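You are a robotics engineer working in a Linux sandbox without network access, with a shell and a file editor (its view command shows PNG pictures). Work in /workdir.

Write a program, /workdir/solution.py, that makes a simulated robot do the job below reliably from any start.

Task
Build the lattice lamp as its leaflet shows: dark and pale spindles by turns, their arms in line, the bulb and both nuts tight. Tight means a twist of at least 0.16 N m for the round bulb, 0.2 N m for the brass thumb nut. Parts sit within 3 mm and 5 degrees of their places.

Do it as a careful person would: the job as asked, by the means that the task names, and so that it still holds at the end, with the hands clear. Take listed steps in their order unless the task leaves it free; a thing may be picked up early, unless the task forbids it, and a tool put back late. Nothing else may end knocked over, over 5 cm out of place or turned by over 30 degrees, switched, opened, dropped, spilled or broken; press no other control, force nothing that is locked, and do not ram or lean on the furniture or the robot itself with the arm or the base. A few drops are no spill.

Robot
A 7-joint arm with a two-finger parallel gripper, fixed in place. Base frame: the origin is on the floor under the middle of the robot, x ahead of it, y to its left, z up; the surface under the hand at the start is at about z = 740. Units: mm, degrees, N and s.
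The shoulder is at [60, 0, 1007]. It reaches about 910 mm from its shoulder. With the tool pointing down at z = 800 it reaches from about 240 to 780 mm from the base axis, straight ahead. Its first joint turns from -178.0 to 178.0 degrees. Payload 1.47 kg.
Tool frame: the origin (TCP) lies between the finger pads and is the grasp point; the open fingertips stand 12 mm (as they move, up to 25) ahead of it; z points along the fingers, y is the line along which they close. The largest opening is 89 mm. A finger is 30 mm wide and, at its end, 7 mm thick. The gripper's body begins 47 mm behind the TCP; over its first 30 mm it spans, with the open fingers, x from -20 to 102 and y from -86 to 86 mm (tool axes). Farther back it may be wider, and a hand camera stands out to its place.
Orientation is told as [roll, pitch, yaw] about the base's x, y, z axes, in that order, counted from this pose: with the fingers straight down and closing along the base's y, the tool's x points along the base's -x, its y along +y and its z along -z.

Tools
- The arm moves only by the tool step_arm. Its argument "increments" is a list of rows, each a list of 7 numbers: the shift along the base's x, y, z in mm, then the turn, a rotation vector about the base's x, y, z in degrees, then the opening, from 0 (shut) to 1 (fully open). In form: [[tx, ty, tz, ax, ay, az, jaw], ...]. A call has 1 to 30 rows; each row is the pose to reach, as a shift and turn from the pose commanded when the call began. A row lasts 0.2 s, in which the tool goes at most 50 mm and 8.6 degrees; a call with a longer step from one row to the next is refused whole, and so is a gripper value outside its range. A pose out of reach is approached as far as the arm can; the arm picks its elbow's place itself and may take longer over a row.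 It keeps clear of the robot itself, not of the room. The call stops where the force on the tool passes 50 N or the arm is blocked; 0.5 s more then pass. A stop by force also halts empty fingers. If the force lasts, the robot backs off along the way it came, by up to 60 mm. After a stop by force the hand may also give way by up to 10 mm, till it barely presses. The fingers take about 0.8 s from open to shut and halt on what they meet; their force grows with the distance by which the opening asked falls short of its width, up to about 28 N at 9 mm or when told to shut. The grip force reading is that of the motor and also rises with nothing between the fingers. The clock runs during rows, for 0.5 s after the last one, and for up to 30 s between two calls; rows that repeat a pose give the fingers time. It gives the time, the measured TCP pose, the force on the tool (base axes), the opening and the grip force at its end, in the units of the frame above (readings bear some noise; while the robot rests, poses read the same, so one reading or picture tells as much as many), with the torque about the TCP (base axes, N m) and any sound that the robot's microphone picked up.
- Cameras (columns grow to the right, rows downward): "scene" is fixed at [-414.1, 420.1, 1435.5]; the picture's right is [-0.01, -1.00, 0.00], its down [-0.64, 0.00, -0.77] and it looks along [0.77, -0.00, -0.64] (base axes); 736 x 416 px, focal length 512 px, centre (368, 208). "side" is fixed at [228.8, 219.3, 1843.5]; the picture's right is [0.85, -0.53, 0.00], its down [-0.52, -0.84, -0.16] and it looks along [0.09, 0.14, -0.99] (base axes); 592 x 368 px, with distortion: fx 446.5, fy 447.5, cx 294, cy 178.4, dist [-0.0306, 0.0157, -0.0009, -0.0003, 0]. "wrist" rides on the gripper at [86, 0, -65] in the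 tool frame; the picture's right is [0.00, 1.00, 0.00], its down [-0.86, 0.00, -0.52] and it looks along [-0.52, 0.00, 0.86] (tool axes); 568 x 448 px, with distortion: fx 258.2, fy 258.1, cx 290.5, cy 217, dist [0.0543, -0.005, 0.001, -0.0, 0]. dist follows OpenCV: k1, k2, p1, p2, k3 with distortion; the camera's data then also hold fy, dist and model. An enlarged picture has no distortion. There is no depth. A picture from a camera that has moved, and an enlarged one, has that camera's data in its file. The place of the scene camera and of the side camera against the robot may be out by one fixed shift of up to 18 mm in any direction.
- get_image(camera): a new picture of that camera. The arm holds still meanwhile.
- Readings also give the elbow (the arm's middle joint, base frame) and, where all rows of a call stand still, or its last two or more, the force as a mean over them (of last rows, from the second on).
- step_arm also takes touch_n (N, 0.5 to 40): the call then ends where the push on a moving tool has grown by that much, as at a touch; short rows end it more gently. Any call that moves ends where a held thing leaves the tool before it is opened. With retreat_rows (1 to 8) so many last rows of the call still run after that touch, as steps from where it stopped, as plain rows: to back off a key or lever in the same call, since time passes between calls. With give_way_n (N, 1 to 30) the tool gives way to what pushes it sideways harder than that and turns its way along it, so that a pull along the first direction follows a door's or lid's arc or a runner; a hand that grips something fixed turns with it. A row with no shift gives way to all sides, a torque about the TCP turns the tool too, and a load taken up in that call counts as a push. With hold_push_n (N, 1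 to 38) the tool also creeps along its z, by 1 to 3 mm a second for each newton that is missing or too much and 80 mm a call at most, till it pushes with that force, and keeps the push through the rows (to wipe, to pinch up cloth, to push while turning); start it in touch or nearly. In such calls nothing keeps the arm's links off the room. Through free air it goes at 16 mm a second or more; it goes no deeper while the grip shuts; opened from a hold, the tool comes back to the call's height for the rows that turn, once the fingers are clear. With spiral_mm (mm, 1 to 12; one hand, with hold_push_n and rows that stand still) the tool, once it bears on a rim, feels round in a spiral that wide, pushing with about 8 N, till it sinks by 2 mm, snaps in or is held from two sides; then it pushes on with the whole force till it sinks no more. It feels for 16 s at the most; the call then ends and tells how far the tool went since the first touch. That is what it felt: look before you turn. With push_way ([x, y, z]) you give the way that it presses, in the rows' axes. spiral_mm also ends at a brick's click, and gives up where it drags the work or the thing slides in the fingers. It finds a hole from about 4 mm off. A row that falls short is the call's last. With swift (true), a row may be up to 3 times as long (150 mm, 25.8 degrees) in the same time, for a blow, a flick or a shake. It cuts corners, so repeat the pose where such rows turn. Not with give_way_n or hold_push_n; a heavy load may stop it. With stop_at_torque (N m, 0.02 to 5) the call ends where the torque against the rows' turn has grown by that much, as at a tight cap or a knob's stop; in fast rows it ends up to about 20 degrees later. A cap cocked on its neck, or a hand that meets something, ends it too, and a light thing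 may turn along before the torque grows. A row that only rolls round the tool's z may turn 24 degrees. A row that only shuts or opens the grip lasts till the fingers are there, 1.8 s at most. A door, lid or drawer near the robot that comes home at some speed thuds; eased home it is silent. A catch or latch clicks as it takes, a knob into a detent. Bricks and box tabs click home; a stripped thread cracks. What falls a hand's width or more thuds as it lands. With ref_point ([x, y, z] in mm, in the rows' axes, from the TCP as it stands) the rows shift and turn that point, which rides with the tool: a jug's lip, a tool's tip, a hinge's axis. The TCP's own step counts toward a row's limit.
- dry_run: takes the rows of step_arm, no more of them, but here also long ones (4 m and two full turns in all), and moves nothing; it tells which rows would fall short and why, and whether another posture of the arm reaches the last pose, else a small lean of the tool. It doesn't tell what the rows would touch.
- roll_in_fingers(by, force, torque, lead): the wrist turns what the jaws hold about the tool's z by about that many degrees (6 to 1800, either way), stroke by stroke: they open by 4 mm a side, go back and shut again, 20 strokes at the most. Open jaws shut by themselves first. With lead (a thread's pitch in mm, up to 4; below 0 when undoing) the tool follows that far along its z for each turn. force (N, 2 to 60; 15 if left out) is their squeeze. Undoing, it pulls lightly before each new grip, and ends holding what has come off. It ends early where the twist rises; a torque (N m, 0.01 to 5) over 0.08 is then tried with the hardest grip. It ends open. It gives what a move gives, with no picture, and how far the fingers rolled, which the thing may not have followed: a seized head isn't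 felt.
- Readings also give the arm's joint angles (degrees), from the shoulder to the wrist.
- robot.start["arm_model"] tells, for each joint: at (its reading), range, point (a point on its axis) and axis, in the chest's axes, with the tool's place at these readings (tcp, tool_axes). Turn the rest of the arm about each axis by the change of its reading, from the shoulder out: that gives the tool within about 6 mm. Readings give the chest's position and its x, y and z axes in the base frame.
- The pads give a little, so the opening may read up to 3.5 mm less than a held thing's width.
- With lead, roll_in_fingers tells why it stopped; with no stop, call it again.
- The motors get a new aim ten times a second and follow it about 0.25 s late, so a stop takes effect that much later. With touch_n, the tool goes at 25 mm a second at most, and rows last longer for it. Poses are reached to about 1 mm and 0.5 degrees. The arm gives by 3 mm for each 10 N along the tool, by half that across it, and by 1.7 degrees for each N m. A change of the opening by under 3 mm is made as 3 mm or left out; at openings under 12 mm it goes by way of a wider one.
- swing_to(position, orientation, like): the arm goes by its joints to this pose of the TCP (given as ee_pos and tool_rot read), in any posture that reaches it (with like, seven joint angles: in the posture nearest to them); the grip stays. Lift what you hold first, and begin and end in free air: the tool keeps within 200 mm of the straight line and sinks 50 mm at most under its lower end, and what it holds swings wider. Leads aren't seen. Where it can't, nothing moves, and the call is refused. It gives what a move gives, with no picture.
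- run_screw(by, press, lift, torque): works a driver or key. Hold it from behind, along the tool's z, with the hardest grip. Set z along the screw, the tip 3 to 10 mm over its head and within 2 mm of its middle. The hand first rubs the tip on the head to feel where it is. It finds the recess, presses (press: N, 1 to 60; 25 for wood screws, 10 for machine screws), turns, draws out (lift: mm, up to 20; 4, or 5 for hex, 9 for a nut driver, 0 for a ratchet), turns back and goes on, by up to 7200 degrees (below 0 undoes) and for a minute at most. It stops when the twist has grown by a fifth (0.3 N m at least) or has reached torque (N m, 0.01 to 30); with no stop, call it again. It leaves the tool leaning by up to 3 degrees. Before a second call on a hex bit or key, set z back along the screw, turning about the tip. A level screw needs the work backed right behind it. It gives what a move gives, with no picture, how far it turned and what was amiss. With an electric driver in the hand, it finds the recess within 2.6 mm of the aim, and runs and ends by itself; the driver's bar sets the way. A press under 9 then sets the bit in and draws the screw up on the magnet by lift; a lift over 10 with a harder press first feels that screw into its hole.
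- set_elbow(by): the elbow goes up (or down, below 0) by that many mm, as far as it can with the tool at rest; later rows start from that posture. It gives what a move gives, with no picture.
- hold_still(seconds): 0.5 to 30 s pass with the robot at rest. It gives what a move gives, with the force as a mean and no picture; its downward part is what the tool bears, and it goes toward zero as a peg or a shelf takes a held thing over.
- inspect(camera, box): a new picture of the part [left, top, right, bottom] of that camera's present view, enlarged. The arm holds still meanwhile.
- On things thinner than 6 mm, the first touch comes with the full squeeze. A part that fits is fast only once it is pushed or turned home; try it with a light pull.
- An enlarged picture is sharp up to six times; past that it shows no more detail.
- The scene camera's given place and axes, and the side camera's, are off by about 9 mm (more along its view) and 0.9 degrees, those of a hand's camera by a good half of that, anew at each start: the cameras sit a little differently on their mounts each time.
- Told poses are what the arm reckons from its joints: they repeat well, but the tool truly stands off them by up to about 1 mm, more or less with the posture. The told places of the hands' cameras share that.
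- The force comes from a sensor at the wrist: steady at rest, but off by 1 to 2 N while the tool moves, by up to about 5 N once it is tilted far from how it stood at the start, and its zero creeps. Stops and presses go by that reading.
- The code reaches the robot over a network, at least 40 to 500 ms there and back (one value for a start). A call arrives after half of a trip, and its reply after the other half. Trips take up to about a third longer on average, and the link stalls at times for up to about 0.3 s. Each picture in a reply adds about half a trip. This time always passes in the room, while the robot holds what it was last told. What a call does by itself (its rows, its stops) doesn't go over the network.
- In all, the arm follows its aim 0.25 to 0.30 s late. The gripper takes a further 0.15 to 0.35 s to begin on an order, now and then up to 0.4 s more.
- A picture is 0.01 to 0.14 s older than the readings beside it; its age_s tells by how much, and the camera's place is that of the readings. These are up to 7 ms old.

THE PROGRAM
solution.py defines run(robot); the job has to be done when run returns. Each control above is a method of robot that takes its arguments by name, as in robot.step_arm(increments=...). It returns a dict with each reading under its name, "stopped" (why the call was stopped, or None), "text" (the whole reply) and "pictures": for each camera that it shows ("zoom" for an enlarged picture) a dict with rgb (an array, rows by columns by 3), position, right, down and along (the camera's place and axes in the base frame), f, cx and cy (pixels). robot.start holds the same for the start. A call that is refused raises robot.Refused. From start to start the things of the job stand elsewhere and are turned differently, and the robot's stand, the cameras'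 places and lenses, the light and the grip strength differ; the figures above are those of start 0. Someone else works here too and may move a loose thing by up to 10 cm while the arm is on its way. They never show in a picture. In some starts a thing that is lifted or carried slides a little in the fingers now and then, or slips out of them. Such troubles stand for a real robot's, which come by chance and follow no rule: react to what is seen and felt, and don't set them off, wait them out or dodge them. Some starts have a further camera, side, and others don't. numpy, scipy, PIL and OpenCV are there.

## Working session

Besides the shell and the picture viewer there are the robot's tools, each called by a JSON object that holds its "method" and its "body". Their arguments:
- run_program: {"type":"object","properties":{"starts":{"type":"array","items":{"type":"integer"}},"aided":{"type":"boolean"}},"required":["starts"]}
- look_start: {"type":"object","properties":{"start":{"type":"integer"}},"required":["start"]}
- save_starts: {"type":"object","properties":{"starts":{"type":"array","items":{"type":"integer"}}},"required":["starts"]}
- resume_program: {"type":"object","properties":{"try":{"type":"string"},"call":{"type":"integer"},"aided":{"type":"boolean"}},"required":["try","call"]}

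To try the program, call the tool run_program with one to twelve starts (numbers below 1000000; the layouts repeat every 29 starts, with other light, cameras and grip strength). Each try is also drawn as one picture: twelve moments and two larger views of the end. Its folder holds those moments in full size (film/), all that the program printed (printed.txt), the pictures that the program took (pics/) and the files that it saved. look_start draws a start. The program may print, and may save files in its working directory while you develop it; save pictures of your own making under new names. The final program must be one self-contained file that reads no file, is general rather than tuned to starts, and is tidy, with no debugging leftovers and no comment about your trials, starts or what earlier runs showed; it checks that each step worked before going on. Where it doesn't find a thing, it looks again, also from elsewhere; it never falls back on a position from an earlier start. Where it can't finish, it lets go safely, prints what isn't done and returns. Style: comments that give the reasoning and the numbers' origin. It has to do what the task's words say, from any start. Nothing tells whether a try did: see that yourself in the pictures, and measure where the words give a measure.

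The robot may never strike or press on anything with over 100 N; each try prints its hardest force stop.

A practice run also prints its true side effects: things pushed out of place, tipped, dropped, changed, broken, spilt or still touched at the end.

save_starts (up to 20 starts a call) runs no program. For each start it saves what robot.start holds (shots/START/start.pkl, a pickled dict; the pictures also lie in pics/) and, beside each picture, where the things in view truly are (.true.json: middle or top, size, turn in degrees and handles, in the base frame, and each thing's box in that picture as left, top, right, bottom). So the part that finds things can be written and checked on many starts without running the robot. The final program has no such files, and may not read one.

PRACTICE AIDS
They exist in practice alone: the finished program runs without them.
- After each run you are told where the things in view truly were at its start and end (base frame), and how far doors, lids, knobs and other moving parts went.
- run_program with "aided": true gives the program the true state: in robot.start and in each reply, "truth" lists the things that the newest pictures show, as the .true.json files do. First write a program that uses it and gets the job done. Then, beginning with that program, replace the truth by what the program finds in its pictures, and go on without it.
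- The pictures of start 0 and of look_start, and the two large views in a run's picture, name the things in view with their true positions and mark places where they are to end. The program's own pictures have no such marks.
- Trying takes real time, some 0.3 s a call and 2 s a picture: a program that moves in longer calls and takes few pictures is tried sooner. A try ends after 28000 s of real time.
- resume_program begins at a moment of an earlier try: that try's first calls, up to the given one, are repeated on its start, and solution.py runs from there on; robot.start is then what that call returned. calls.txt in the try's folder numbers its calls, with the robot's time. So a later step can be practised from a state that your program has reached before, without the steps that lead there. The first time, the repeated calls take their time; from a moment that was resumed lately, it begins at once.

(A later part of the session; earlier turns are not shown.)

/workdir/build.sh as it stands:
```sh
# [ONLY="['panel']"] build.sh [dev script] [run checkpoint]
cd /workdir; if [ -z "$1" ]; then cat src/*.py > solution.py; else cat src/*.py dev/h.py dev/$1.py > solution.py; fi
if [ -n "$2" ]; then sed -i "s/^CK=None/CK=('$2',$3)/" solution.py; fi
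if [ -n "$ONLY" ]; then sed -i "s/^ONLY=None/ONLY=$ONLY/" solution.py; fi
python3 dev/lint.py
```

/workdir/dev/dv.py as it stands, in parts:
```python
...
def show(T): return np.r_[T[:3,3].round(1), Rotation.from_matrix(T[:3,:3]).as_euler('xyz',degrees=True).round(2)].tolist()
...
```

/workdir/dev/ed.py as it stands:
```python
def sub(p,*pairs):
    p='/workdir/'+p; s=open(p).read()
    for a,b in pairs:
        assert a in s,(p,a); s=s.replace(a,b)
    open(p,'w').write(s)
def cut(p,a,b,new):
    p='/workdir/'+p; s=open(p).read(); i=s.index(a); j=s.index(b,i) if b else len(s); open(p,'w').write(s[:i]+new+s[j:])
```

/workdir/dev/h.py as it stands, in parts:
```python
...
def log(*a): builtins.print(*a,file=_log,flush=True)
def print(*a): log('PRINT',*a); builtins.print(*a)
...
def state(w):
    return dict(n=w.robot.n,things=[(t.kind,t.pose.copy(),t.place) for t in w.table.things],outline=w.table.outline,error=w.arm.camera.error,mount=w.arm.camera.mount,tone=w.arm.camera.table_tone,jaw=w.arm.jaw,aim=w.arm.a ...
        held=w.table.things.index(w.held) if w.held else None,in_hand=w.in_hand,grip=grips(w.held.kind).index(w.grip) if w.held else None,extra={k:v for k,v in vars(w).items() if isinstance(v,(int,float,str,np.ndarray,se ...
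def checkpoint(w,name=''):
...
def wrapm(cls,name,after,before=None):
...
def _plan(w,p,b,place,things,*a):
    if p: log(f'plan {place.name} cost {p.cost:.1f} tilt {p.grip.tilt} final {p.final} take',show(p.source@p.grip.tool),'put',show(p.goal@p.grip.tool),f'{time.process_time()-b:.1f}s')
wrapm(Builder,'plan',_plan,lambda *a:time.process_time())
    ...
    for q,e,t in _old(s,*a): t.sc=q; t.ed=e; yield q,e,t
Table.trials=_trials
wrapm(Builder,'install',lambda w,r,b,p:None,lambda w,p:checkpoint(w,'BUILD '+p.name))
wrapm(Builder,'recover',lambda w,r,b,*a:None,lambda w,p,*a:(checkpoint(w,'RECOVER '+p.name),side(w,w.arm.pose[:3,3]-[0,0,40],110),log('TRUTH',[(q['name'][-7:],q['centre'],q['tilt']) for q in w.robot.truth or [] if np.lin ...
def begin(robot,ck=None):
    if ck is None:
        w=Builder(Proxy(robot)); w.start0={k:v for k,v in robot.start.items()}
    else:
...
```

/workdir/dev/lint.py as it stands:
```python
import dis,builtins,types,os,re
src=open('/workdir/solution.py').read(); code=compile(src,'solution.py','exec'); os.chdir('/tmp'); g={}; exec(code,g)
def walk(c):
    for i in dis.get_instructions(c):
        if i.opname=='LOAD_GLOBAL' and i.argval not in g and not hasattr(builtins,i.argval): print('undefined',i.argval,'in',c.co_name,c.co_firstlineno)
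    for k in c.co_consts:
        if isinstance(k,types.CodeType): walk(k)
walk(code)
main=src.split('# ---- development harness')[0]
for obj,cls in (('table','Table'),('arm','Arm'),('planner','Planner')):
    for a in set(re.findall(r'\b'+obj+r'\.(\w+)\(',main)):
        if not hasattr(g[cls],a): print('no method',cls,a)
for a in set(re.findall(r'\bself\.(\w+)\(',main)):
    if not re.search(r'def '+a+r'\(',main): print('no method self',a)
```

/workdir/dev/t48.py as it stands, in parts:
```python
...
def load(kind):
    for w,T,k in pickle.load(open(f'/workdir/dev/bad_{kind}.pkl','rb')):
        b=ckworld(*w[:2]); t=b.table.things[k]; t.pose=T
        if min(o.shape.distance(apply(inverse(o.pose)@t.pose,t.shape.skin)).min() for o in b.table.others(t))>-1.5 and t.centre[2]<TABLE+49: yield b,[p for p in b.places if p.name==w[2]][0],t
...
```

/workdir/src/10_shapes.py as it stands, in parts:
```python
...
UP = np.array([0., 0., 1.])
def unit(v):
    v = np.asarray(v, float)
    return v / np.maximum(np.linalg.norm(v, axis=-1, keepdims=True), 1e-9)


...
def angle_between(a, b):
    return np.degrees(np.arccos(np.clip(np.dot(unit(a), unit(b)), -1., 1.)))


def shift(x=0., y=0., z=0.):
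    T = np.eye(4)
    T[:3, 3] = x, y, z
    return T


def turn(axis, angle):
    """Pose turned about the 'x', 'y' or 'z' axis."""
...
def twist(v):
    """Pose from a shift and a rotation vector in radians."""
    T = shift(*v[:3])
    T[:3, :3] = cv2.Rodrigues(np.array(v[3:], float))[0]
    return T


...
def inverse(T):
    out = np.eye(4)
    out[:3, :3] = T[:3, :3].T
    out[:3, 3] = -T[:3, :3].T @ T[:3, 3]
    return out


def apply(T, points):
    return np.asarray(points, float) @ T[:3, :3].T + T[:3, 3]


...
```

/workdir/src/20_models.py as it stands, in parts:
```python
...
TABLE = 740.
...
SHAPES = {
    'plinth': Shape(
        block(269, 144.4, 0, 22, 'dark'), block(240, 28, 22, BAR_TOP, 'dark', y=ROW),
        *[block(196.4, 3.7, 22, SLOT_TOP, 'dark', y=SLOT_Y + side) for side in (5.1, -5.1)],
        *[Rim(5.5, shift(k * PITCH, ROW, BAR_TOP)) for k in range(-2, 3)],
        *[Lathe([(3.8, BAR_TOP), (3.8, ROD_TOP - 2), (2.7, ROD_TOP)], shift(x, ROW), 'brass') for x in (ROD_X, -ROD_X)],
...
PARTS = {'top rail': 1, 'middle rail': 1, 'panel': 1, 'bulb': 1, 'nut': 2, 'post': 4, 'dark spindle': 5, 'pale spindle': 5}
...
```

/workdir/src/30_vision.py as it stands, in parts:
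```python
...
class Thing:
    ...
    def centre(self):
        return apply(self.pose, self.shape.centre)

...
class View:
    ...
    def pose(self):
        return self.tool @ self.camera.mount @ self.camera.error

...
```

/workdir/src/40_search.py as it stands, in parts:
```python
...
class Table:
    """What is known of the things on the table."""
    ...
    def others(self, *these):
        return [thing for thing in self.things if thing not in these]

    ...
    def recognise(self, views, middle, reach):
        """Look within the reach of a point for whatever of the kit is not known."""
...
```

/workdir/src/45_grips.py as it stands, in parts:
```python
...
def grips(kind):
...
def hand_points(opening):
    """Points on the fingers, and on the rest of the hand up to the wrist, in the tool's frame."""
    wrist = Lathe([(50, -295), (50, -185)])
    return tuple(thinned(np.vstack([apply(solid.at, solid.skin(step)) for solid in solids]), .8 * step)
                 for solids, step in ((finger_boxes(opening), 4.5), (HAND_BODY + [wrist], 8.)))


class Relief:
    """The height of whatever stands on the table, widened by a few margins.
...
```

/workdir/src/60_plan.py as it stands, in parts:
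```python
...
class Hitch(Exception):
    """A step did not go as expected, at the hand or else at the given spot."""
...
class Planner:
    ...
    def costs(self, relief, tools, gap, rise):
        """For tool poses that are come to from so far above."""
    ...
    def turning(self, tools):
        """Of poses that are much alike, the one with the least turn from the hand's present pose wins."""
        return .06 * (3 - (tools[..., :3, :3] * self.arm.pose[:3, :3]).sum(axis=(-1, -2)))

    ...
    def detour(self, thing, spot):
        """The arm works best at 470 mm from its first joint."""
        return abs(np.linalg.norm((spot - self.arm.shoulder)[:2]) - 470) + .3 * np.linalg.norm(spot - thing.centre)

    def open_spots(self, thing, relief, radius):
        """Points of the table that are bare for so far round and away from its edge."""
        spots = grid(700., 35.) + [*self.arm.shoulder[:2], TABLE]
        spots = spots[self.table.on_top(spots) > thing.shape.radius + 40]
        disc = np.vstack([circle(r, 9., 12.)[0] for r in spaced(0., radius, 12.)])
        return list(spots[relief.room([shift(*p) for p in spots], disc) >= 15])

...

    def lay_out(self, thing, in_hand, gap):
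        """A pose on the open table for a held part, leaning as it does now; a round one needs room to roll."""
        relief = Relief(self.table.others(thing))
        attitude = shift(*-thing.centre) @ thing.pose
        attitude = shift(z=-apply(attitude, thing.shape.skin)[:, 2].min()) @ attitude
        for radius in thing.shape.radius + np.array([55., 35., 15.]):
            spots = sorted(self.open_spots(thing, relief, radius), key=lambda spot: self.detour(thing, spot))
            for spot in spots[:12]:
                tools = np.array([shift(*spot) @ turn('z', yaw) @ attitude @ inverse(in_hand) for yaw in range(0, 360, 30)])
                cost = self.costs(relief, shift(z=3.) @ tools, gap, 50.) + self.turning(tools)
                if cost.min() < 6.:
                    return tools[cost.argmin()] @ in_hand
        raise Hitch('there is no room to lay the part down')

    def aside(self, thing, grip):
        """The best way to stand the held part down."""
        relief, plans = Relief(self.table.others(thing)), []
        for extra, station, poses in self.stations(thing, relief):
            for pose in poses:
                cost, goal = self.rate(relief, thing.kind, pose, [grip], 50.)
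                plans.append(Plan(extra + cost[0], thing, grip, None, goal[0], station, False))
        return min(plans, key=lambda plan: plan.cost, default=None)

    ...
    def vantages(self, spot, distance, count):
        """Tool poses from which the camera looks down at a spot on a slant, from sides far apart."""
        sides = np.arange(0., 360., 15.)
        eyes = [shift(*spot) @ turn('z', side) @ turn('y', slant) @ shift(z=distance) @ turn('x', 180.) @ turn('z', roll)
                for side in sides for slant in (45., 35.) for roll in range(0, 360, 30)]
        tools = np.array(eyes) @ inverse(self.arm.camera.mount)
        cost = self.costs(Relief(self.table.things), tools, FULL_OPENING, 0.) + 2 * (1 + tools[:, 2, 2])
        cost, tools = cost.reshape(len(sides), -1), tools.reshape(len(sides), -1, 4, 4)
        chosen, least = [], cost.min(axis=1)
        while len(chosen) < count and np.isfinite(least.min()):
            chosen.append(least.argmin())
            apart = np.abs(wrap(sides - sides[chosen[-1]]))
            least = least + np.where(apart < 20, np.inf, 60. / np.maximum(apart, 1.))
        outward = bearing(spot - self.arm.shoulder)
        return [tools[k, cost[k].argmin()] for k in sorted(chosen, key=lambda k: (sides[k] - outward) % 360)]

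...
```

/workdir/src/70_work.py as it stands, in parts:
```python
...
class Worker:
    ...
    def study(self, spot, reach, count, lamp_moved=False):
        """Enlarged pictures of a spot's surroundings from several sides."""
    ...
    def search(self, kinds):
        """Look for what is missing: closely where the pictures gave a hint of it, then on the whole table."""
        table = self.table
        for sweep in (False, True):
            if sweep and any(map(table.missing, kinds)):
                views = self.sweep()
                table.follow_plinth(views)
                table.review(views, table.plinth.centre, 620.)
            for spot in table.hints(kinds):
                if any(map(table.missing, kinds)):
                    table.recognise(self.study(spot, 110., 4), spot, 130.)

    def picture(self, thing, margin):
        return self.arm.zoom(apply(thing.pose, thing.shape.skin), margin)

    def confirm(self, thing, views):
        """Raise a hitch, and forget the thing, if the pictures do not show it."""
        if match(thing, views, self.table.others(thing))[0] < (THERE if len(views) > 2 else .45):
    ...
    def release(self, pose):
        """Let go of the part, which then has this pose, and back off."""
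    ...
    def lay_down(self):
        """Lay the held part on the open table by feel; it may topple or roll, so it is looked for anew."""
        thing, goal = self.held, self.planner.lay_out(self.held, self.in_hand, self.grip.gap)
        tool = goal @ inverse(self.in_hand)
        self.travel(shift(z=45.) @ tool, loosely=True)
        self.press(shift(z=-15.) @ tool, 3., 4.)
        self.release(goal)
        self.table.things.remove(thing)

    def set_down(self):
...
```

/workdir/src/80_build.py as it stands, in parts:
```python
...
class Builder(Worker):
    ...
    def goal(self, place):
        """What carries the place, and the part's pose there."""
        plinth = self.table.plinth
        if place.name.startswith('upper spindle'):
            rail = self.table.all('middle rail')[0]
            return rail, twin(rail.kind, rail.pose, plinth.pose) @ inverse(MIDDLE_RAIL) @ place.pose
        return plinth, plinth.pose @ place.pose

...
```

```bash
cd /workdir && cat src/50_arm.py src/20_models.py; cat dev/off.py
```

```text
# ---------------------------------------------------------------------------
# Moving the arm.
# ---------------------------------------------------------------------------
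TOOL_DOWN = turn('y', 180.)     # the pose that told orientations are counted from
FULL_OPENING = 89.
SPAN = 646.     # from shoulder to wrist, with the elbow still bent by 10 degrees


class Arm:
    """The robot's controls in terms of tool poses."""

    def __init__(self, robot):
        self.robot = robot
        self.jaw, self.elbow_roll = 1., 0.
        self.note(robot.start)
        self.aim, self.free_force = self.pose, np.zeros(3)
        model = robot.start['arm_model']
        self.shoulder = np.array(robot.start['chest position']) + model['point'][0]
        self.camera = Camera(robot.start['pictures']['wrist'], self.pose)

    def note(self, reply):
        self.reply = reply
        self.pose = shift(*reply['ee_pos'])
        self.pose[:3, :3] = Rotation.from_euler('xyz', reply['tool_rot'], degrees=True).as_matrix()
        self.pose = self.pose @ TOOL_DOWN
        self.opening = reply['gripper_width']
        self.force, self.torque = np.array(reply['wrist_force']), np.array(reply['ft_torque'])
        self.joints = np.array(reply['joint angles'])
        return reply['stopped']

    def rest(self):
        """Let the arm settle, which takes it longer than a call lasts, and read where it is.

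        Rows count from the pose last commanded, which the joints' steps of 0.1 degrees miss by up to
        0.5 mm.  So that aim is kept track of, and drawn only part of the way to each reading."""
        self.note(self.robot.hold_still(seconds=.5))
        miss = untwist(inverse(self.aim) @ self.pose)
        if np.linalg.norm(self.force - self.free_force) < 4:
            self.aim = self.aim @ twist(miss * (.4 if np.linalg.norm(miss[:3]) < 1.3 else .8))

    def view(self, picture):
        return View(picture, self.pose, self.opening, self.camera)

    def wide(self):
        self.rest()
        return self.view(self.robot.get_image(camera='wrist')['pictures']['wrist'])

    def zoom(self, points, margin=12.):
        """An enlarged picture of the points and so many mm around them."""
        self.rest()
        camera = self.camera
        local = apply(inverse(self.pose @ camera.mount @ camera.error), points)
        scale = camera.f / np.maximum(local[:, 2:], 20.)
        uv = camera.middle + scale * local[:, :2]
        low, high = np.clip([(uv - scale * margin).min(axis=0), (uv + scale * margin).max(axis=0)], 0, camera.size)
        size = camera.size * np.clip(((high - low) / camera.size).max(), .2, 1.)
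        corner = np.clip((low + high - size) / 2, 0, camera.size - size)
        box = [int(v) for v in np.r_[corner, corner + size]]
        return self.view(self.robot.inspect(camera='wrist', box=box)['pictures']['zoom'])

    def posture(self, T):
        """Wrist point, forearm direction, distance from the shoulder, wrist bend and roll, elbow up.

        From the arm's model: upper arm 298, forearm 351 with its axis 12.7 degrees off the line
        to the elbow, and a wrist that lies 247 behind the TCP and 76 beside the tool's axis."""
        z, x = T[..., :3, 2], T[..., :3, 0]
        wrist = knuckle = T[..., :3, 3] - 247 * z
        for _ in range(5):
            line = wrist - self.shoulder
            span = np.linalg.norm(line, axis=-1)
            corner = np.arccos(np.clip((span ** 2 + 351 ** 2 - 298 ** 2) / (2 * 351 * span), -1, 1))
            pitch = (np.arcsin(line[..., 2] / span) - corner - np.radians(12.7))[..., None]
            forearm = np.cos(pitch) * unit(line * [1, 1, 0]) + np.sin(pitch) * UP
            cos = (forearm * z).sum(axis=-1)
            outward = np.cross(z, unit(np.cross(UP, line)))
            across = forearm - cos[..., None] * z
            forward = (across * outward).sum(axis=-1)
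            # As the wrist straightens and bends back, the arm keeps to the plane of shoulder and tool.
            beside = unit(across + np.maximum(.4 - forward, 0.)[..., None] * outward)
            wrist = knuckle - 76 * beside
        roll = np.arctan2((np.cross(beside, x) * z).sum(axis=-1), (beside * x).sum(axis=-1))
        return wrist, forearm, span, np.degrees(np.arctan2(forward, cos)), np.degrees(roll)

    def strain(self, T):
        """A cost for each pose that grows toward the arm's limits and is endless beyond them."""
        wrist, forearm, span, bend, roll = self.posture(T)
        sideways = np.degrees(np.arcsin(np.clip((T[..., :3, 2] * unit(np.cross(UP, forearm))).sum(axis=-1), -1, 1)))
        near = np.minimum(*(np.linalg.norm((P - self.shoulder)[..., :2], axis=-1) for P in (wrist, T[..., :3, 3])))
        # Each limit with the stretch before it over which the cost rises to 1.
        limits = [(span, SPAN, 28.), (np.abs(roll), 181., 35.), (-bend, 10., 45.), (bend, 135., 20.),
                  (np.abs(sideways), 80., 45.), (-near, -170., 70.)]
        return sum(np.where(value < limit, np.maximum(1 - (limit - value) / stretch, 0.), np.inf)
                   for value, limit, stretch in limits)

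    def polar(self, T):
        """A pose as bearing and distance from the first joint, height, the tool's lean (2) and its roll."""
        line = T[:3, 3] - self.shoulder
        R = turn('z', -bearing(line))[:3, :3] @ T[:3, :3]
        axis = np.cross(-UP, R[:, 2])
        lean = unit(axis) * angle_between(-UP, R[:, 2])
        upright = Rotation.from_rotvec(-lean, degrees=True).as_matrix() @ R
        return np.array([bearing(line), np.hypot(*line[:2]), T[2, 3], lean[0], lean[1], -bearing(upright[:, 0])])

    def from_polar(self, v):
        lean = twist(np.r_[0, 0, 0, np.radians(v[3:5]), 0])
        return (shift(*self.shoulder[:2], v[2]) @ turn('z', v[0]) @ shift(v[1]) @ lean
                @ turn('z', -v[5]) @ turn('x', 180.))

    def arc(self, start, end, mm=42.):
        """Poses round the first joint; the roll takes the way that the last joint allows."""
        a, b = self.polar(start), self.polar(end)
        a[5] = self.joints[6] + wrap(a[5] - self.joints[6])
        roll = self.posture(end)[4]
        b[5] = roll + wrap(b[5] - roll)
        fine = [self.from_polar(a + t * (b - a)) for t in np.linspace(0, 1, 9)]
        count = 8 * max(self.steps(p, q, mm, 7.5) for p, q in zip(fine, fine[1:]))
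        return [self.from_polar(a + t * (b - a)) for t in np.linspace(0, 1, int(count) + 2)[1:]]

    @staticmethod
    def steps(start, end, mm, degrees):
        change = untwist(inverse(start) @ end)
        return max(np.linalg.norm(change[:3]) / mm, np.degrees(np.linalg.norm(change[3:])) / degrees)

    def line(self, start, end, mm=35.):
        count = int(self.steps(start, end, mm, min(7.5, mm / 3))) + 1
        spin = untwist(inverse(start) @ end) * [0, 0, 0, 1, 1, 1]
        return [shift(*t * (end[:3, 3] - start[:3, 3])) @ start @ twist(t * spin)
                for t in np.linspace(0, 1, count + 1)[1:]]

    def rows(self, poses, origin):
        return [[float(v) for v in np.r_[T[:3, 3] - origin[:3, 3],
                                         np.degrees(untwist(T @ inverse(origin))[3:]), self.jaw]] for T in poses]

    def command(self, control, **arguments):
        """Run one of the controls that choose their own way; tells why it stopped."""
        stopped = self.note(getattr(self.robot, control)(**arguments))
        self.aim = self.pose
        return stopped

    def follow(self, poses, **options):
        """Go through the poses; tells why the arm stopped, if it did."""
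        while poses:
            behind = self.steps(self.aim, poses[0], 49., 8.4)       # in rows; more than one where the last call fell short
            if behind > 8:
                return 'the arm fell short of its way'
            if behind > 1:
                poses = self.line(self.aim, poses[0]) + poses[1:]
            # A call's turn is kept under half a turn, where rotation vectors flip.
            count = 1
            while count < min(len(poses), 30) and self.steps(self.aim, poses[count], 1e9, 150.) < 1:
                count += 1
            stopped = self.note(self.robot.step_arm(increments=self.rows(poses[:count], self.aim), **options))
            lost = stopped or 'hold_push_n' in options or self.steps(poses[count - 1], self.pose, 10., 4.) > 1
            self.aim = self.pose if lost else poses[count - 1]
            if stopped:
                return stopped
            poses = poses[count:]
        return None

    def glide(self, target, mm=35., **options):
        return self.follow(self.line(self.aim, target, mm), **options)

    def raise_elbow(self):
        """The arm's model holds with the elbow on top; it drifts from there on long ways."""
        roll = self.joints[2]
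        if 20 < abs(roll) < 160 and abs(roll - self.elbow_roll) > 15 and abs(self.joints[1]) > 12:
            self.command('set_elbow', by=200)
            self.elbow_roll = self.joints[2]

    def untwist_shoulder(self):
        """Swing to the same tool pose with the third joint back at its middle; needs free air."""
        like = [bearing(self.pose[:3, 3] - self.shoulder), 0., 0., self.joints[3], 0., *self.joints[5:]]
        with contextlib.suppress(self.robot.Refused):       # then the arm works on as it is
            self.command('swing_to', position=self.reply['ee_pos'], orientation=self.reply['tool_rot'],
                         like=[float(angle) for angle in like])

    def set_opening(self, width):
        self.jaw = float(np.clip(width / FULL_OPENING, 0., 1.))
        return self.follow([self.aim])


# ---------------------------------------------------------------------------
# The kit and the hand, as measured in enlarged pictures.  A thing's origin is the middle of
# its foot, with z up as it stands and x along its length.
# ---------------------------------------------------------------------------
TABLE = 740.
ROW, PITCH, ROD_X, ROD_TOP = -42.5, 36., 103., 210.     # the lattice, in the plinth's frame
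BAR_TOP, POST_LENGTH, TENON = 42., 62., 9.
SLOT_Y, SLOT_FLOOR, SLOT_TOP, STAND_FLOOR = -14.5, 24., 40.6, 12.
SOCKET_Y, SOCKET_TOP, HOLDER_FLOOR, BULB_WAIST = 40., 72.5, 5.4, 56.6
RACK_HOLES, PEGS = (-96, -48, 0, 48, 96), (-87, -29, 29, 87)


def mirrored(half, middle):
    return [(r, middle - z) for r, z in half[::-1]] + [(r, middle + z) for r, z in half]


def block(length, width, low, high, colour, x=0., y=0.):
    return Box((x - length / 2, x + length / 2), (y - width / 2, y + width / 2), (low, high), colour=colour)


def spindle(colour):
    half = [(6.65, 7.6), (4.8, 11.2), (7.6, 16.35), (8.1, 19.25), (6.25, 22.6), (4.1, 26.3), (8.4, 27.8), (8.4, 31),
            (4.95, 31), (4.95, 38.2), (3.75, 40)]
    arm = [(3.75, 8.75), (3.3, 11.1), (4.9, 13.7), (4.9, 15), (2.9, 17.4)]
    return Shape(Lathe(mirrored(half, 40), colour=colour), block(17.5, 17.5, 32.4, 47.6, colour),
                 *[Lathe(arm, shift(z=40) @ turn('y', side), colour) for side in (90, -90)])


def rail(height, *more):
    return Shape(block(240, 28, 0, height, 'dark'), *[Rim(5.4, shift(x, 0, height)) for x in (ROD_X, -ROD_X)], *more)


SHAPES = {
    'plinth': Shape(
        block(269, 144.4, 0, 22, 'dark'), block(240, 28, 22, BAR_TOP, 'dark', y=ROW),
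        *[block(196.4, 3.7, 22, SLOT_TOP, 'dark', y=SLOT_Y + side) for side in (5.1, -5.1)],
        *[Rim(5.5, shift(k * PITCH, ROW, BAR_TOP)) for k in range(-2, 3)],
        *[Lathe([(3.8, BAR_TOP), (3.8, ROD_TOP - 2), (2.7, ROD_TOP)], shift(x, ROW), 'brass') for x in (ROD_X, -ROD_X)],
        Lathe([(19.9, 22), (19.9, 24), (12.9, 30), (12.9, SOCKET_TOP)], shift(0, SOCKET_Y), 'brass'),
        Rim(8.6, shift(0, SOCKET_Y, SOCKET_TOP))),
    'dark spindle': spindle('dark'),
    'pale spindle': spindle('pale'),
    'post': Shape(
        Lathe(mirrored([(11.95, 1), (11.25, 3.1), (9.5, 5.05), (10.55, 8.5), (11.6, 13), (10.3, 17.45), (9, 20.95),
                        (11.9, 24), (11.9, 31)], 31), colour='dark'),
        Rim(5.5, shift(z=62)), Rim(5.5, turn('x', 180))),
    'nut': Shape(Lathe([(11.6, 0), (13, 1.5), (13, 13.6), (3, 24.7)], colour='brass')),
    'middle rail': rail(20, *[Rim(6, shift(k * PITCH, 0, 20)) for k in range(-2, 3)]),
    'top rail': rail(16, *[block(length, 10.3, low, high, 'pale', x=24 * k) for k in range(-2, 3)
                           for length, low, high in ((22, 16, 22.6), (14, 22.6, 29), (5, 29, 35))]),
    'bulb': Shape(Lathe([(2.8, 0), (5.3, 2), (6.1, 4), (6.8, 4), (6.8, 19), (8.25, 19), (13.6, 33), (21.1, 45.2),
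                         (22.8, BULB_WAIST), (18.9, 68.4), (8.3, 76.8)], colour='white')),
    'panel': Shape(block(179.6, 3, 0, 149.5, 'amber')),
    'stand': Shape(block(200, 60, 0, STAND_FLOOR, 'beech'), *[block(200, 7, STAND_FLOOR, 34, 'beech', y=y) for y in (7, -7)]),
    'holder': Shape(block(70, 60, 0, 21, 'beech'), Rim(7.4, shift(z=21))),
    'rack': Shape(block(250, 60, 0, 20, 'beech'), *[Rim(5.5, shift(x, 0, 20)) for x in RACK_HOLES]),
    'pegs': Shape(block(230, 59, 0, 12, 'beech'), *[Lathe([(3, 12), (3, 30)], shift(x), 'beech') for x in PEGS]),
    'leaflet': Shape(Box((-210, 210), (0, 3), (0, 297), turn('x', -28), 'white')),
}
PARTS = {'top rail': 1, 'middle rail': 1, 'panel': 1, 'bulb': 1, 'nut': 2, 'post': 4, 'dark spindle': 5, 'pale spindle': 5}
KIT = {'leaflet': 1, 'rack': 2, 'pegs': 1, 'holder': 1, **PARTS}


def fingertip(opening):
    """How far the tips stand ahead of the TCP: they swing on 55 mm links."""
    return np.sqrt(55. ** 2 - (opening / 2 - 9.) ** 2) - 30.


def finger_boxes(opening, grown=0.):
    """Blade, its backing, its hinge and the slanting outer link of both fingers."""
    face, tip = opening / 2, fingertip(opening)
    sizes = [(16, 0, 7, 0, 41), (9, 7, 14, 9, 41), (15, 4, 19, 39, 72), (9, 19, 28, 46, 75),
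             (9, 28, 39, 53, 85), (9, 39, 44, 57 + opening / 9, 90), (9, 44, 56 - opening / 8, 58 + opening / 4, 90)]
    return [Box((-x - grown, x + grown), sorted((side * (face + inner - grown / 2), side * (face + outer + grown))),
                (tip - back - grown, tip - front + grown))
            for x, inner, outer, front, back in sizes for side in (1, -1)]


def finger_outline(opening):
    """The straight stretches of the fingers' outline, as (x, out from the pad, back from the tip)."""
    ends = [((17.15, 6.65, 3), (17.15, 6.65, 11)), ((15.3, 2.5, .85), (15.3, 6.5, .85)),
            ((-13.95, 0, 5), (-13.95, 0, 35)), ((-11, 0, 1), (11, 0, 1)), ((7.5, 10.5, 10.35), (7.5, 13, 10.35))]
    return Lines([[(x, side * (opening / 2 + y), fingertip(opening) - z) for x, y, z in pair]
                  for pair in ends for side in (1, -1)])


HAND_BODY = [
    Box((-25, 31), (-52, 52), (-84, -47)), Box((-32, 35), (-51, 51), (-120, -84)),
    Box((-38, 38), (-54, 50), (-185, -120)), Box((-58, -30), (-18, 18), (-121, -81)),
    Box((-14, 14), (-15, 15), (-33, -5), shift(86, 0, -65) @ turn('y', -31)),       # the camera
    Box((-75, -10), (-7, 7), (-30, -14), shift(86, 0, -65) @ turn('y', -31)),       # its stalk
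]


@functools.lru_cache(None)
def finger_screen(opening):
    """What of the hand may hide things from its camera."""
    return Shape(*finger_boxes(opening, 1.2), HAND_BODY[0])
exec(open('/workdir/dev/dv.py').read())
class FA(Arm):
    def __init__(s,cam): s.shoulder=np.array([60,0,1007.]); s.joints=np.zeros(7); s.pose=hand_pose((400,100,1080),90); s.camera=cam; s.opening=40.
def world(s):
    cam=Camera(); th,ol,cam.error,cam.table_tone=pickle.load(open(f'/workdir/dev/world{s}.pkl','rb'))
    tb=Table(cam); tb.things=[Thing(*x) for x in th]; tb.plinth=tb.things[0]; tb.outline=ol
    b=Builder.__new__(Builder); b.arm=FA(cam); b.table=tb; b.planner=Planner(b.arm,tb); b.held=None; b.read_leaflet(); return b
def prebuild(b,upto='panel'):
    for p in b.places:
        if p.name==upto: return p
        L=b.table.loose(p.kind)
        if not L: L=[Thing(p.kind,np.eye(4))]; b.table.things+=L
        L[0].pose=b.goal(p)[1]; L[0].place=p.name
def ckworld(run,n):
    d=pickle.load(open(glob.glob(f'/workdir/runs/*{run}')[-1]+f'/ck/{n}.pkl','rb')); cam=Camera(); cam.error=d['error']; cam.mount=d['mount']
    tb=Table(cam); tb.outline=d['outline']
    for k,T,p in d['things']: t=Thing(k,T); t.place=p; tb.things.append(t)
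    tb.plinth=tb.things[0]
    b=Builder.__new__(Builder); b.arm=FA(cam); b.table=tb; b.planner=Planner(b.arm,tb); b.held=None; b.read_leaflet(); return b
```

```bash
cd /workdir && cat > /tmp/e1.py <<'EOF'
exec(open('dev/ed.py').read())
cut('src/60_plan.py','    def lay_out(self','    def aside(self','''    def lay_out(self, thing, in_hand, gap):
        """A tool pose for laying the held part on the open table, where it has room to roll; the hand may lean less than now."""
        relief, tool = Relief(self.table.others(thing)), thing.pose @ inverse(in_hand)
        righting = np.r_[0, 0, 0, unit(np.cross(tool[:3, 2], -UP)) * np.radians(angle_between(tool[:3, 2], -UP))]
        lowest = np.vstack([apply(in_hand, thing.shape.skin), hand_points(round(gap))[0] + 2.5 * UP])
        tools, shares = [], np.repeat([0., .3, .6, 1.], 12)
        for share, yaw in zip(shares, itertools.cycle(range(0, 360, 30))):
            T = turn('z', yaw) @ twist(share * righting) @ shift(*-thing.centre) @ tool
            tools.append(shift(z=-apply(T, lowest)[:, 2].min()) @ T)
        for radius in thing.shape.radius + np.array([55., 35., 15.]):
            for spot in sorted(self.open_spots(thing, relief, radius), key=lambda spot: self.detour(thing, spot))[:12]:
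                there = shift(*spot) @ tools
                cost = self.costs(relief, shift(z=8.) @ there, gap, 50.) + self.turning(there) + shares
                if cost.min() < 6.:
                    return there[cost.argmin()]
        raise Hitch('there is no room to lay the part down')

''')
sub('src/70_work.py',('''        thing, goal = self.held, self.planner.lay_out(self.held, self.in_hand, self.grip.gap)
        tool = goal @ inverse(self.in_hand)
''','''        thing, tool = self.held, self.planner.lay_out(self.held, self.in_hand, self.grip.gap)
'''),('''        self.release(goal)
        self.table.things.remove(thing)
''','''        self.release(thing.pose)
        self.table.things.remove(thing)
'''))
EOF
cat dev/ed.py; python3 /tmp/e1.py; grep -n "lay_down" -A9 src/70_work.py | head -30; cat dev/dv.py | head -30
(timeout 550 python3 dev/t47.py spindle 80 1 > /tmp/mc_s.txt 2>&1 & timeout 550 python3 dev/t47.py nut 60 1 > /tmp/mc_n.txt 2>&1; wait); cat /tmp/mc_s.txt /tmp/mc_n.txt
```

```text
def sub(p,*pairs):
    p='/workdir/'+p; s=open(p).read()
    for a,b in pairs:
        assert a in s,(p,a); s=s.replace(a,b)
    open(p,'w').write(s)
def cut(p,a,b,new):
    p='/workdir/'+p; s=open(p).read(); i=s.index(a); j=s.index(b,i) if b else len(s); open(p,'w').write(s[:i]+new+s[j:])
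345:    def lay_down(self):
346-        """Lay the held part on the open table by feel; it may topple or roll, so it is looked for anew."""
347-        thing, tool = self.held, self.planner.lay_out(self.held, self.in_hand, self.grip.gap)
348-        self.travel(shift(z=45.) @ tool, loosely=True)
349-        self.press(shift(z=-15.) @ tool, 3., 4.)
350-        self.release(thing.pose)
351-        self.table.things.remove(thing)
352-
353-    def set_down(self):
354-        """Be rid of the held part: at a station, or failing that by laying it down."""
--
364:            self.lay_down()
import sys, glob, pickle, time, json
sys.path.insert(0,'/workdir/dev')
from PIL import Image
import functools
for _f in sorted(glob.glob('/workdir/src/*.py')): exec(compile(open(_f).read(),_f,'exec'))
if 'finger_screen' not in globals():
    @functools.lru_cache(None)
    def finger_screen(w): return Shape(*[Box((-17,17),sorted((s*(w/2-1),s*(w/2+14))),(-45,27)) for s in (1,-1)])
    SHAPES={}
_C=Camera
def Camera():
    c=_C.__new__(_C); c.mount=shift(86,0,-65)@turn('z',90)@turn('x',-31.13); c.error=np.eye(4); c.table_tone=np.array([5.05,.03,.12],np.float32); return c
def oldview(p,cam):
    T=np.eye(4); T[:3,:3]=p['R']; T[:3,3]=p['p']; return View(p,T,p['width'],cam)
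def overlay(view,things,others=(),s=2,crop=True,gamma=.7,pad=12):
    im=cv2.resize((255*(view.rgb/255.)**gamma).astype('uint8'),None,fx=s,fy=s,interpolation=cv2.INTER_CUBIC); al=[]
    for t in things:
        X,n=view.outline(t.shape,t.pose,[o for o in others if o is not t]); uv=(view.project(X)[0]+.5)*s-.5; al.append(uv)
        for u in uv: cv2.circle(im,(int(round(u[0])),int(round(u[1]))),1 if s>1.5 else 0,(0,255,255),-1)
    if crop and sum(map(len,al)):
        al=np.vstack(al); lo=np.maximum(al.min(0)-pad*s,0).astype(int); hi=(al.max(0)+pad*s).astype(int); im=im[lo[1]:hi[1],lo[0]:hi[0]]
    return im
def hs(ims):
    h=max(i.shape[0] for i in ims); return np.hstack([np.pad(i,((0,h-i.shape[0]),(0,2),(0,0))) for i in ims])
def vs(ims):
    w=max(i.shape[1] for i in ims); return np.vstack([np.pad(i,((0,2),(0,w-i.shape[1]),(0,0))) for i in ims])
def sv(im,n='m'): Image.fromarray(im).save(f'/workdir/v/{n}.png')
def show(T): return np.r_[T[:3,3].round(1), Rotation.from_matrix(T[:3,:3]).as_euler('xyz',degrees=True).round(2)].tolist()
def tune(build,dims,thing,views,others=(),steps=(1.,.5,.25,.1),fixed=(),refit=None):
    "coordinate search of dims on a sharp edge score"
no grip  ('040_start26', 570, 'upper spindle 5') [ 414. -512.  749.] 90 r 623 plinth  [(7, 'holder'), (10, 'rack')]
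1 of 80 rough 27
no grip  ('037_start37', 684, 'right nut') [598.  49. 751.] 135 r 540 plinth [150. -84.  12.] [(6, 'plinth'), (38, 'post')]
no grip  ('038_start20', 875, 'right nut') [ 444. -218.  777.] 90 r 441 plinth [ 5. 10. 38.] [(1, 'plinth'), (15, 'bulb')]
no grip  ('037_start37', 684, 'right nut') [624.  76. 752.] 0 r 569 plinth [151. -47.  13.] [(4, 'plinth'), (27, 'post')]
no grip  ('038_start20', 815, 'right nut') [ 431. -337.  772.] 135 r 501 plinth [122. -14.  33.] [(0, 'plinth'), (7, 'post')]
no grip  ('038_start24', 756, 'left nut') [496. 186. 781.] 90 r 474 plinth [-76. -69.  41.] [(1, 'plinth'), (7, 'dark spindle')]
no grip  ('038_start20', 641, 'left nut') [ 387. -375.  752.] 0 r 497 plinth [155. -61.  13.] [(8, 'plinth'), (31, 'post')]
no grip  ('038_start20', 875, 'right nut') [ 494. -358.  751.] 135 r 563 plinth [149.  47.  11.] [(1, 'plinth'), (20, 'rack')]
7 of 60 rough 15
```

```bash
cd /workdir && grep -n "blocked\|fell short" runs/042_*/log.txt | cut -c1-330 | head -12; cat dev/res.py; cat dg.sh; ls runs | tail -12
```

```text
runs/042_start6/log.txt:1316:  #1745 17x[44.4,4.9,7.2,19.6,28.4,-121.3,1] -> [-84.1,666.9,985.6] F[0.2,0.6,0.2] T[-0.06,0.05,0] w88.4 j[111,35,-8,69,-8,66,68] stopped in row 9: the arm was blocked (arm near the robot's body); the commanded pose is now the measured one
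runs/042_start6/log.txt:1317:PRINT upper spindle 2: stopped in row 9: the arm was blocked (arm near the robot's body); the commanded pose is now the measured one
runs/042_start6/log.txt:1323:  #1750 11x[-119,-7,-119,-12.5,-34.5,66.7,1] -> [-89.4,666.2,1074.8] F[-0.2,0.4,-1.1] T[-0.02,0.01,0] w88.4 j[110,39,-6,48,-8,83,63] stopped in row 2: the arm was blocked (arm near the robot's body); the commanded pose is now the measured one
runs/042_start6/log.txt:1324:PRINT upper spindle 2: stopped in row 2: the arm was blocked (arm near the robot's body); the commanded pose is now the measured one
# short account of runs: prints, hitches, calls
import sys,re,glob
for d in sorted(glob.glob(f'/workdir/runs/{sys.argv[1]}_*')):
    t=open(d+'/log.txt').read()
    print('==',d[-12:],'; '.join(l[6:] for l in t.split('\n') if l.startswith(('PRINT','FAIL ','PUSHED'))), '| panel looks',t.count('sight panel'),'| last',re.findall(r'sight panel (.*)',t)[-1:] )
# digest of a run's log
grep -v '^  #\|^  +' /workdir/runs/$1/log.txt | cut -c1-${2:-170}
039_start20
040_start25
040_start26
040_start27
040_start28
040_start60
041_start27
042_start1
042_start10
042_start14
042_start4
042_start6
```

```bash
cd /workdir && sed -n 1305,1330p runs/042_start6/log.txt | cut -c1-260; python3 dev/res.py 042 | cut -c1-900; python3 - <<'EOF'
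import pickle,numpy as np,glob,re
s=pickle.load(open('/workdir/shots/6/start.pkl','rb'))
print(s['arm_model'])
# largest first-joint readings seen without trouble
for d in sorted(glob.glob('/workdir/runs/0[34]*/log.txt')):
    J=[list(map(int,m.split(','))) for m in re.findall(r' j\[([-\d,]+)\]',open(d).read())]
    if J: J=np.array(J); print(d[14:-8],J[:,0].min(),J[:,0].max(),end=' | ')
EOF
```

```text
  #1728 set_elbow{'by': 200} -> [96,802.8,936.3] F[0.6,0.1,0] T[0,0.07,0.05] w88.4  
  #1731 5x[76.1,20.6,0.7,-0.3,0,29.8,1] -> [172.2,823,937.8] F[0.6,0.4,0.3] T[-0.05,0.06,0.05] w88.4  
recognise 6s missing {'dark spindle': 1} gone []
  rejected [('dark spindle', 0.03, [-3.0, 848.0, 780.0]), ('dark spindle', 0.01, [18.0, 877.0, 759.0]), ('dark spindle', 0.01, [93.0, 945.0, 780.0])]
  #1734 5x[-2,-15.1,142.7,-0.2,-0,-0.1,1] -> [170.3,807.7,1080.3] F[0.7,0.9,0.7] T[-0.15,0.09,0.07] w88.4  
  #1735 1x[0,0,0,0,0,0,1] -> [170.2,807.7,1079.8] F[0.2,0.9,-0.1] T[-0.07,0.01,0.02] w88.4  
  #1736 19x[-357.4,-106.4,-99,-15.4,-82.1,114.9,1] -> [-185.3,702.4,981.3] F[0.5,0.9,0.2] T[-0.1,0.07,0.01] w88.4 j[106,40,13,68,-38,53,-11] 
  #1737 1x[-0,0,0,-0,-0,0,1] -> [-187.1,701.6,981.6] F[0.3,0.5,0.5] T[-0.08,0.05,0] w88.4  
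  #1740 14x[32.6,-47.1,-7.8,-27.2,-33.3,89,1] -> [-154.4,654.4,973.9] F[0.4,0.7,0.2] T[-0.08,0.07,-0.01] w88.4 j[93,43,33,62,-35,74,-115] 
  #1741 set_elbow{'by': 200} -> [-154.6,654.3,974] F[0.3,0.6,0.2] T[-0.08,0.06,0.01] w88.4  
  #1744 20x[52.1,9.6,8.3,19.9,31.4,-143.6,1] -> [-102.4,664.4,981.9] F[0,0.8,0.2] T[-0.1,0.01,0] w88.4 j[109,36,-3,68,-11,66,19] 
  #1745 17x[44.4,4.9,7.2,19.6,28.4,-121.3,1] -> [-84.1,666.9,985.6] F[0.2,0.6,0.2] T[-0.06,0.05,0] w88.4 j[111,35,-8,69,-8,66,68] stopped in row 9: the arm was blocked (arm near the robot's body); the commanded pose is now the measured one
PRINT upper spindle 2: stopped in row 9: the arm was blocked (arm near the robot's body); the commanded pose is now the measured one
CHECKPOINT 1745 RECOVER upper spindle 2 t 3149.3
TRUTH []
  #1747 3x[0,0,94.4,0,0,0,1] -> [-83.6,666.6,1079.8] F[0.1,0.2,0.7] T[-0.04,0.03,0] w88.4  
  #1748 1x[0.5,-0.3,0,0,0,0,1] -> [-83.8,666.6,1079.3] F[0.2,0.2,0] T[-0.01,0.03,0] w88.4  
  #1749 1x[0,0,0,0,0,0,1] -> [-83.8,666.6,1079.4] F[0,0.4,0.2] T[-0.05,0.01,-0.01] w88.4  
  #1750 11x[-119,-7,-119,-12.5,-34.5,66.7,1] -> [-89.4,666.2,1074.8] F[-0.2,0.4,-1.1] T[-0.02,0.01,0] w88.4 j[110,39,-6,48,-8,83,63] stopped in row 2: the arm was blocked (arm near the robot's body); the commanded pose is now the measured one
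PRINT upper spindle 2: stopped in row 2: the arm was blocked (arm near the robot's body); the commanded pose is now the measured one
CHECKPOINT 1750 RECOVER upper spindle 2 t 3153.9
TRUTH []
  #1752 1x[0,0,5.2,0,0,0,1] -> [-86.9,666.8,1082.3] F[0.3,0.4,0] T[-0.04,0.07,0] w88.4  
  #1753 1x[2.5,0.6,2.3,0.3,-0,-0.2,1] -> [-84.2,667.9,1083.8] F[-0.4,0.5,-0.4] T[-0.04,-0.06,-0.03] w88.4  
  #1754 1x[0,0,0,0,0,0,1] -> [-84.4,667.9,1083.8] F[-0.1,0.4,-0.2] T[-0.05,-0.01,-0.02] w88.4  
  #1755 15x[-102.2,-21.8,-112.3,-14.6,-26.4,107.7,1] -> [-186.8,645.4,971.9] F[0.5,0.6,0.4] T[-0.08,0.09,0.02] w88.4 j[104,38,16,68,-25,67,-30] 
== s/042_start1 DROPPED dark spindle [380.2, 505.9, 899.1]; lower spindle 5: the part slipped out; DROPPED dark spindle [161.0, 764.9, 868.0]; upper spindle 4: the part slipped out; DROPPED pale spindle [480.6, 287.2, 946.6]; upper spindle 3: the part slipped out; upper spindle 5: the part is not where it was; upper spindle 5: no such part is to be seen; upper spindle 5: no such part is to be seen; upper spindle 5: no such part is to be seen; upper spindle 5: no such part is to be seen; upper spindle 5: no such part is to be seen; upper spindle 5: no such part is to be seen; undone ['upper spindle 5', 'upper spindle 1', 'upper spindle 4', 'upper spindle 3', 'upper spindle 2', 'top rail', 'left nut', 'right nut', 'panel'] [] | panel looks 0 | last []
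== /042_start10 DROPPED dark spindle [507.2, 394.6, 901.7]; lower spindle 3: the part slipped out; DROPPED post [329.3, 444.6, 892.5]; upper right post: the part slipped out; upper right post: no grip has room; upper right post: no grip has room; upper right post: no grip has room; upper right post: no grip has room; upper right post: no grip has room; upper right post: no grip has room; undone ['upper right post', 'upper spindle 1', 'upper spindle 5', 'upper spindle 2', 'upper spindle 3', 'upper spindle 4', 'top rail', 'left nut', 'right nut', 'panel'] [] | panel looks 0 | last []
== /042_start14 DROPPED bulb [693.2, -102.9, 863.3]; bulb: the part slipped out; bulb: the part is not where it was; bulb: no such part is to be seen; bulb: no such part is to be seen; bulb: no such part is to be seen; bulb: no such part is to be seen; bulb: no such part is to be seen; undone ['bulb', 'lower left post', 'lower right post', 'lower spindle 5', 'lower spindle 1', 'lower spindle 4', 'lower spindle 3', 'lower spindle 2', 'middle rail', 'upper left post', 'upper right post', 'upper spindle 5', 'upper spindle 1', 'upper spindle 4', 'upper spindle 3', 'upper spindle 2', 'top rail', 'left nut', 'right nut', 'panel'] [] | panel looks 0 | last []
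== s/042_start4 DROPPED post [474.3, 441.6, 891.8]; lower right post: the part slipped out; lower right post: the part is not where it was; upper left post: no grip has room; upper left post: no grip has room; upper left post: no grip has room; upper left post: no grip has room; upper left post: no grip has room; upper left post: no grip has room; upper left post: no grip has room; undone ['upper left post', 'upper right post', 'upper spindle 5', 'upper spindle 1', 'upper spindle 4', 'upper spindle 3', 'upper spindle 2', 'top rail', 'left nut', 'right nut', 'panel'] [] | panel looks 0 | last []
== s/042_start6 DROPPED dark spindle [361.0, 370.1, 989.4]; lower spindle 1: the part slipped out; lower spindle 3: the part slipped out; DROPPED pale spindle [675.0, 116.6, 895.4]; lower spindle 2: the part slipped out; DROPPED post [473.1, 293.6, 1013.6]; upper right post: the part slipped out; upper spindle 2: no such part is to be seen; upper spindle 2: no such part is to be seen; upper spindle 2: stopped in row 9: the arm was blocked (arm near the robot's body); the commanded pose is now the measured one; upper spindle 2: stopped in row 2: the arm was blocked (arm near the robot's body); the commanded pose is now the measured one; upper spindle 2: no such part is to be seen; upper spindle 2: no such part is to be seen; upper spindle 2: no such part is to be seen; undone ['upper spindle 2', 'top rail', 'left nut', 'right nut', 'panel'] [] | panel looks 0 | last []
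{'at': [94.54, -40.59, -60.64, 118.22, -34.59, 85.6, -135.85], 'range': [[-175.0, 175.0], [-116.0, 118.0], [-175.0, 175.0], [-3.0, 181.0], [-175.0, 175.0], [-95.0, 178.0], [-175.0, 175.0]], 'point': [[60.0, 0.0, 0.0], [60.0, 0.0, 0.0], [75.1, -190.0, 222.5], [119.2, -166.9, 239.2], [398.4, 42.8, 276.1], [398.4, 42.8, 276.1], [452.7, 95.7, 179.0]], 'axis': [[0.0, 0.0, 1.0], [-0.9969, -0.0792, 0.0], [0.0515, -0.6486, 0.7594], [-0.5412, 0.6209, 0.5671], [0.7152, 0.6946, -0.078], [-0.6966, 0.7175, 0.0014], [-0.0019, 0.0001, -1.0]], 'slides': [False, False, False, False, False, False, False], 'tcp': [452.5, 95.7, 29.2], 'tool_axes': [[-1.0, -0.0002, 0.0019], [-0.0002, 1.0, 0.0001], [-0.0019, 0.0001, -1.0]]}
030_start3 -140 80 | 030_start5 -15 80 | 030_start6 -30 96 | 030_start7 -35 102 | 031_start11 -60 83 | 031_start12 -120 73 | 031_start5 -50 80 | 031_start9 -7 80 | 033_start13 -30 94 | 033_start15 -23 99 | 033_start16 -81 44 | 033_start17 -10 78 | 034_start13 -49 104 | 034_start15 -90 100 | 034_start16 -100 52 | 034_start17 -17 78 | 035_start13 -9 154 | 035_start15 -48 99 | 036_start38 -10 100 | 036_start40 -108 93 | 036_start45 -81 64 | 036_start47 -142 49 | 037_start32 -54 79 | 037_start34 -64 72 | 037_start36 -102 88 | 037_start37 -46 75 | 037_start58 -40 97 | 038_start20 -135 36 | 038_start21 -108 134 | 038_start22 -42 68 | 038_start23 -74 78 | 038_start24 -57 93 | 039_start20 -79 -9 | 040_start25 -126 86 | 040_start26 -93 92 | 040_start27 -60 88 | 040_start28 -62 71 | 040_start60 -98 56 | 041_start27 -20 71 | 042_start1 -83 113 | 042_start10 -38 75 | 042_start14 -50 88 | 042_start4 -37 95 | 042_start6 -51 116 | 
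```

```bash
cd /workdir && cat > /tmp/e2.py <<'EOF'
exec(open('dev/ed.py').read())
sub('src/70_work.py',('''        """Look for what is missing: closely where the pictures gave a hint of it, then on the whole table."""
        table = self.table
''','''        """Look for what is missing: closely where the pictures gave a hint of it, then on the whole table,
        and last on and round the large things, as a part that has fallen against one is not told from it from afar."""
        table, here = self.table, self.arm.pose[:3, 3]
'''),('''                    table.recognise(self.study(spot, 110., 4), spot, 130.)
''','''                    table.recognise(self.study(spot, 110., 4), spot, 130.)
        large = [thing for thing in table.others(table.plinth) if thing.shape.radius > 45 and not thing.place]
        for thing in [table.plinth] + sorted(large, key=lambda thing: np.linalg.norm(thing.centre - here)):
            if any(map(table.missing, PARTS)):
                spot = np.r_[thing.centre[:2], TABLE + 20.]
                table.recognise(self.study(spot, 170., 5), spot, 200.)
'''))
sub('src/60_plan.py',('''FULL_OPENING, 0.) + 2 * (1 + tools[:, 2, 2])
''','''FULL_OPENING, 0.) + 2 * (1 + tools[:, 2, 2])
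        cost += np.maximum(self.arm.shoulder[0] - 100. - tools[:, 0, 3], 0.) / 20.      # behind itself the robot may block the arm
'''),('''        lowest = np.vstack([apply(in_hand, thing.shape.skin), hand_points(round(gap))[0] + 2.5 * UP])
''','''        lowest = np.vstack([apply(in_hand, thing.shape.skin), hand_points(round(gap))[0] + [0, 0, 2.5]])     # the tips stay clear
'''))
sub('dev/h.py',("grip=grips(w.held.kind).index(w.grip) if w.held else None","grip=grips(w.held.kind).index(w.grip) if w.held and not w.grip.rough else None"),
("'put',show(p.goal@p.grip.tool)","'put',show(p.goal@p.grip.tool) if p.goal is not None else 'ROUGH'"),
("Table.trials=_trials\n","""Table.trials=_trials
def _fallen(s,*a,_old=Table.fallen):
    for q,e,t in _old(s,*a): t.sc=q; t.ed=-e; yield q,e,t
Table.fallen=_fallen
wrapm(Worker,'lay_down',lambda w,r,b:log('PRINT LAID DOWN',show(w.arm.pose)))
"""))
EOF
python3 /tmp/e2.py; python3 - <<'EOF'
exec(open('/workdir/dev/dv.py').read())
for k,s in SHAPES.items(): print(k,round(s.radius),end='; ')
EOF
(timeout 550 python3 dev/t47.py post 50 2 > /tmp/mc_s.txt 2>&1 & timeout 550 python3 dev/t47.py bulb 40 2 > /tmp/mc_n.txt 2>&1; wait); cat /tmp/mc_s.txt /tmp/mc_n.txt
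```

```text
plinth 185; dark spindle 40; pale spindle 40; post 33; nut 17; middle rail 121; top rail 122; bulb 39; panel 117; stand 106; holder 47; rack 129; pegs 120; leaflet 257; no grip  ('040_start26', 438, 'upper left post') [510. -89. 786.] 75 r 459 plinth [ 4.  7. 45.] [(1, 'plinth'), (17, 'bulb')]
no grip  ('040_start28', 530, 'upper right post') [502. 335. 774.] 90 r 555 plinth [-71.  15.  34.] [(0, 'plinth'), (34, 'post')]
no grip  ('037_start37', 373, 'upper left post') [512. 458. 752.] 90 r 644 plinth  [(8, 'dark spindle'), (12, 'rack')]
3 of 50 rough 13
0 of 40 rough 2
```

```bash
cd /workdir && bash build.sh x17 && cp -r src src_bak_1200 && wc -l solution.py
```

```text
2626 solution.py
```

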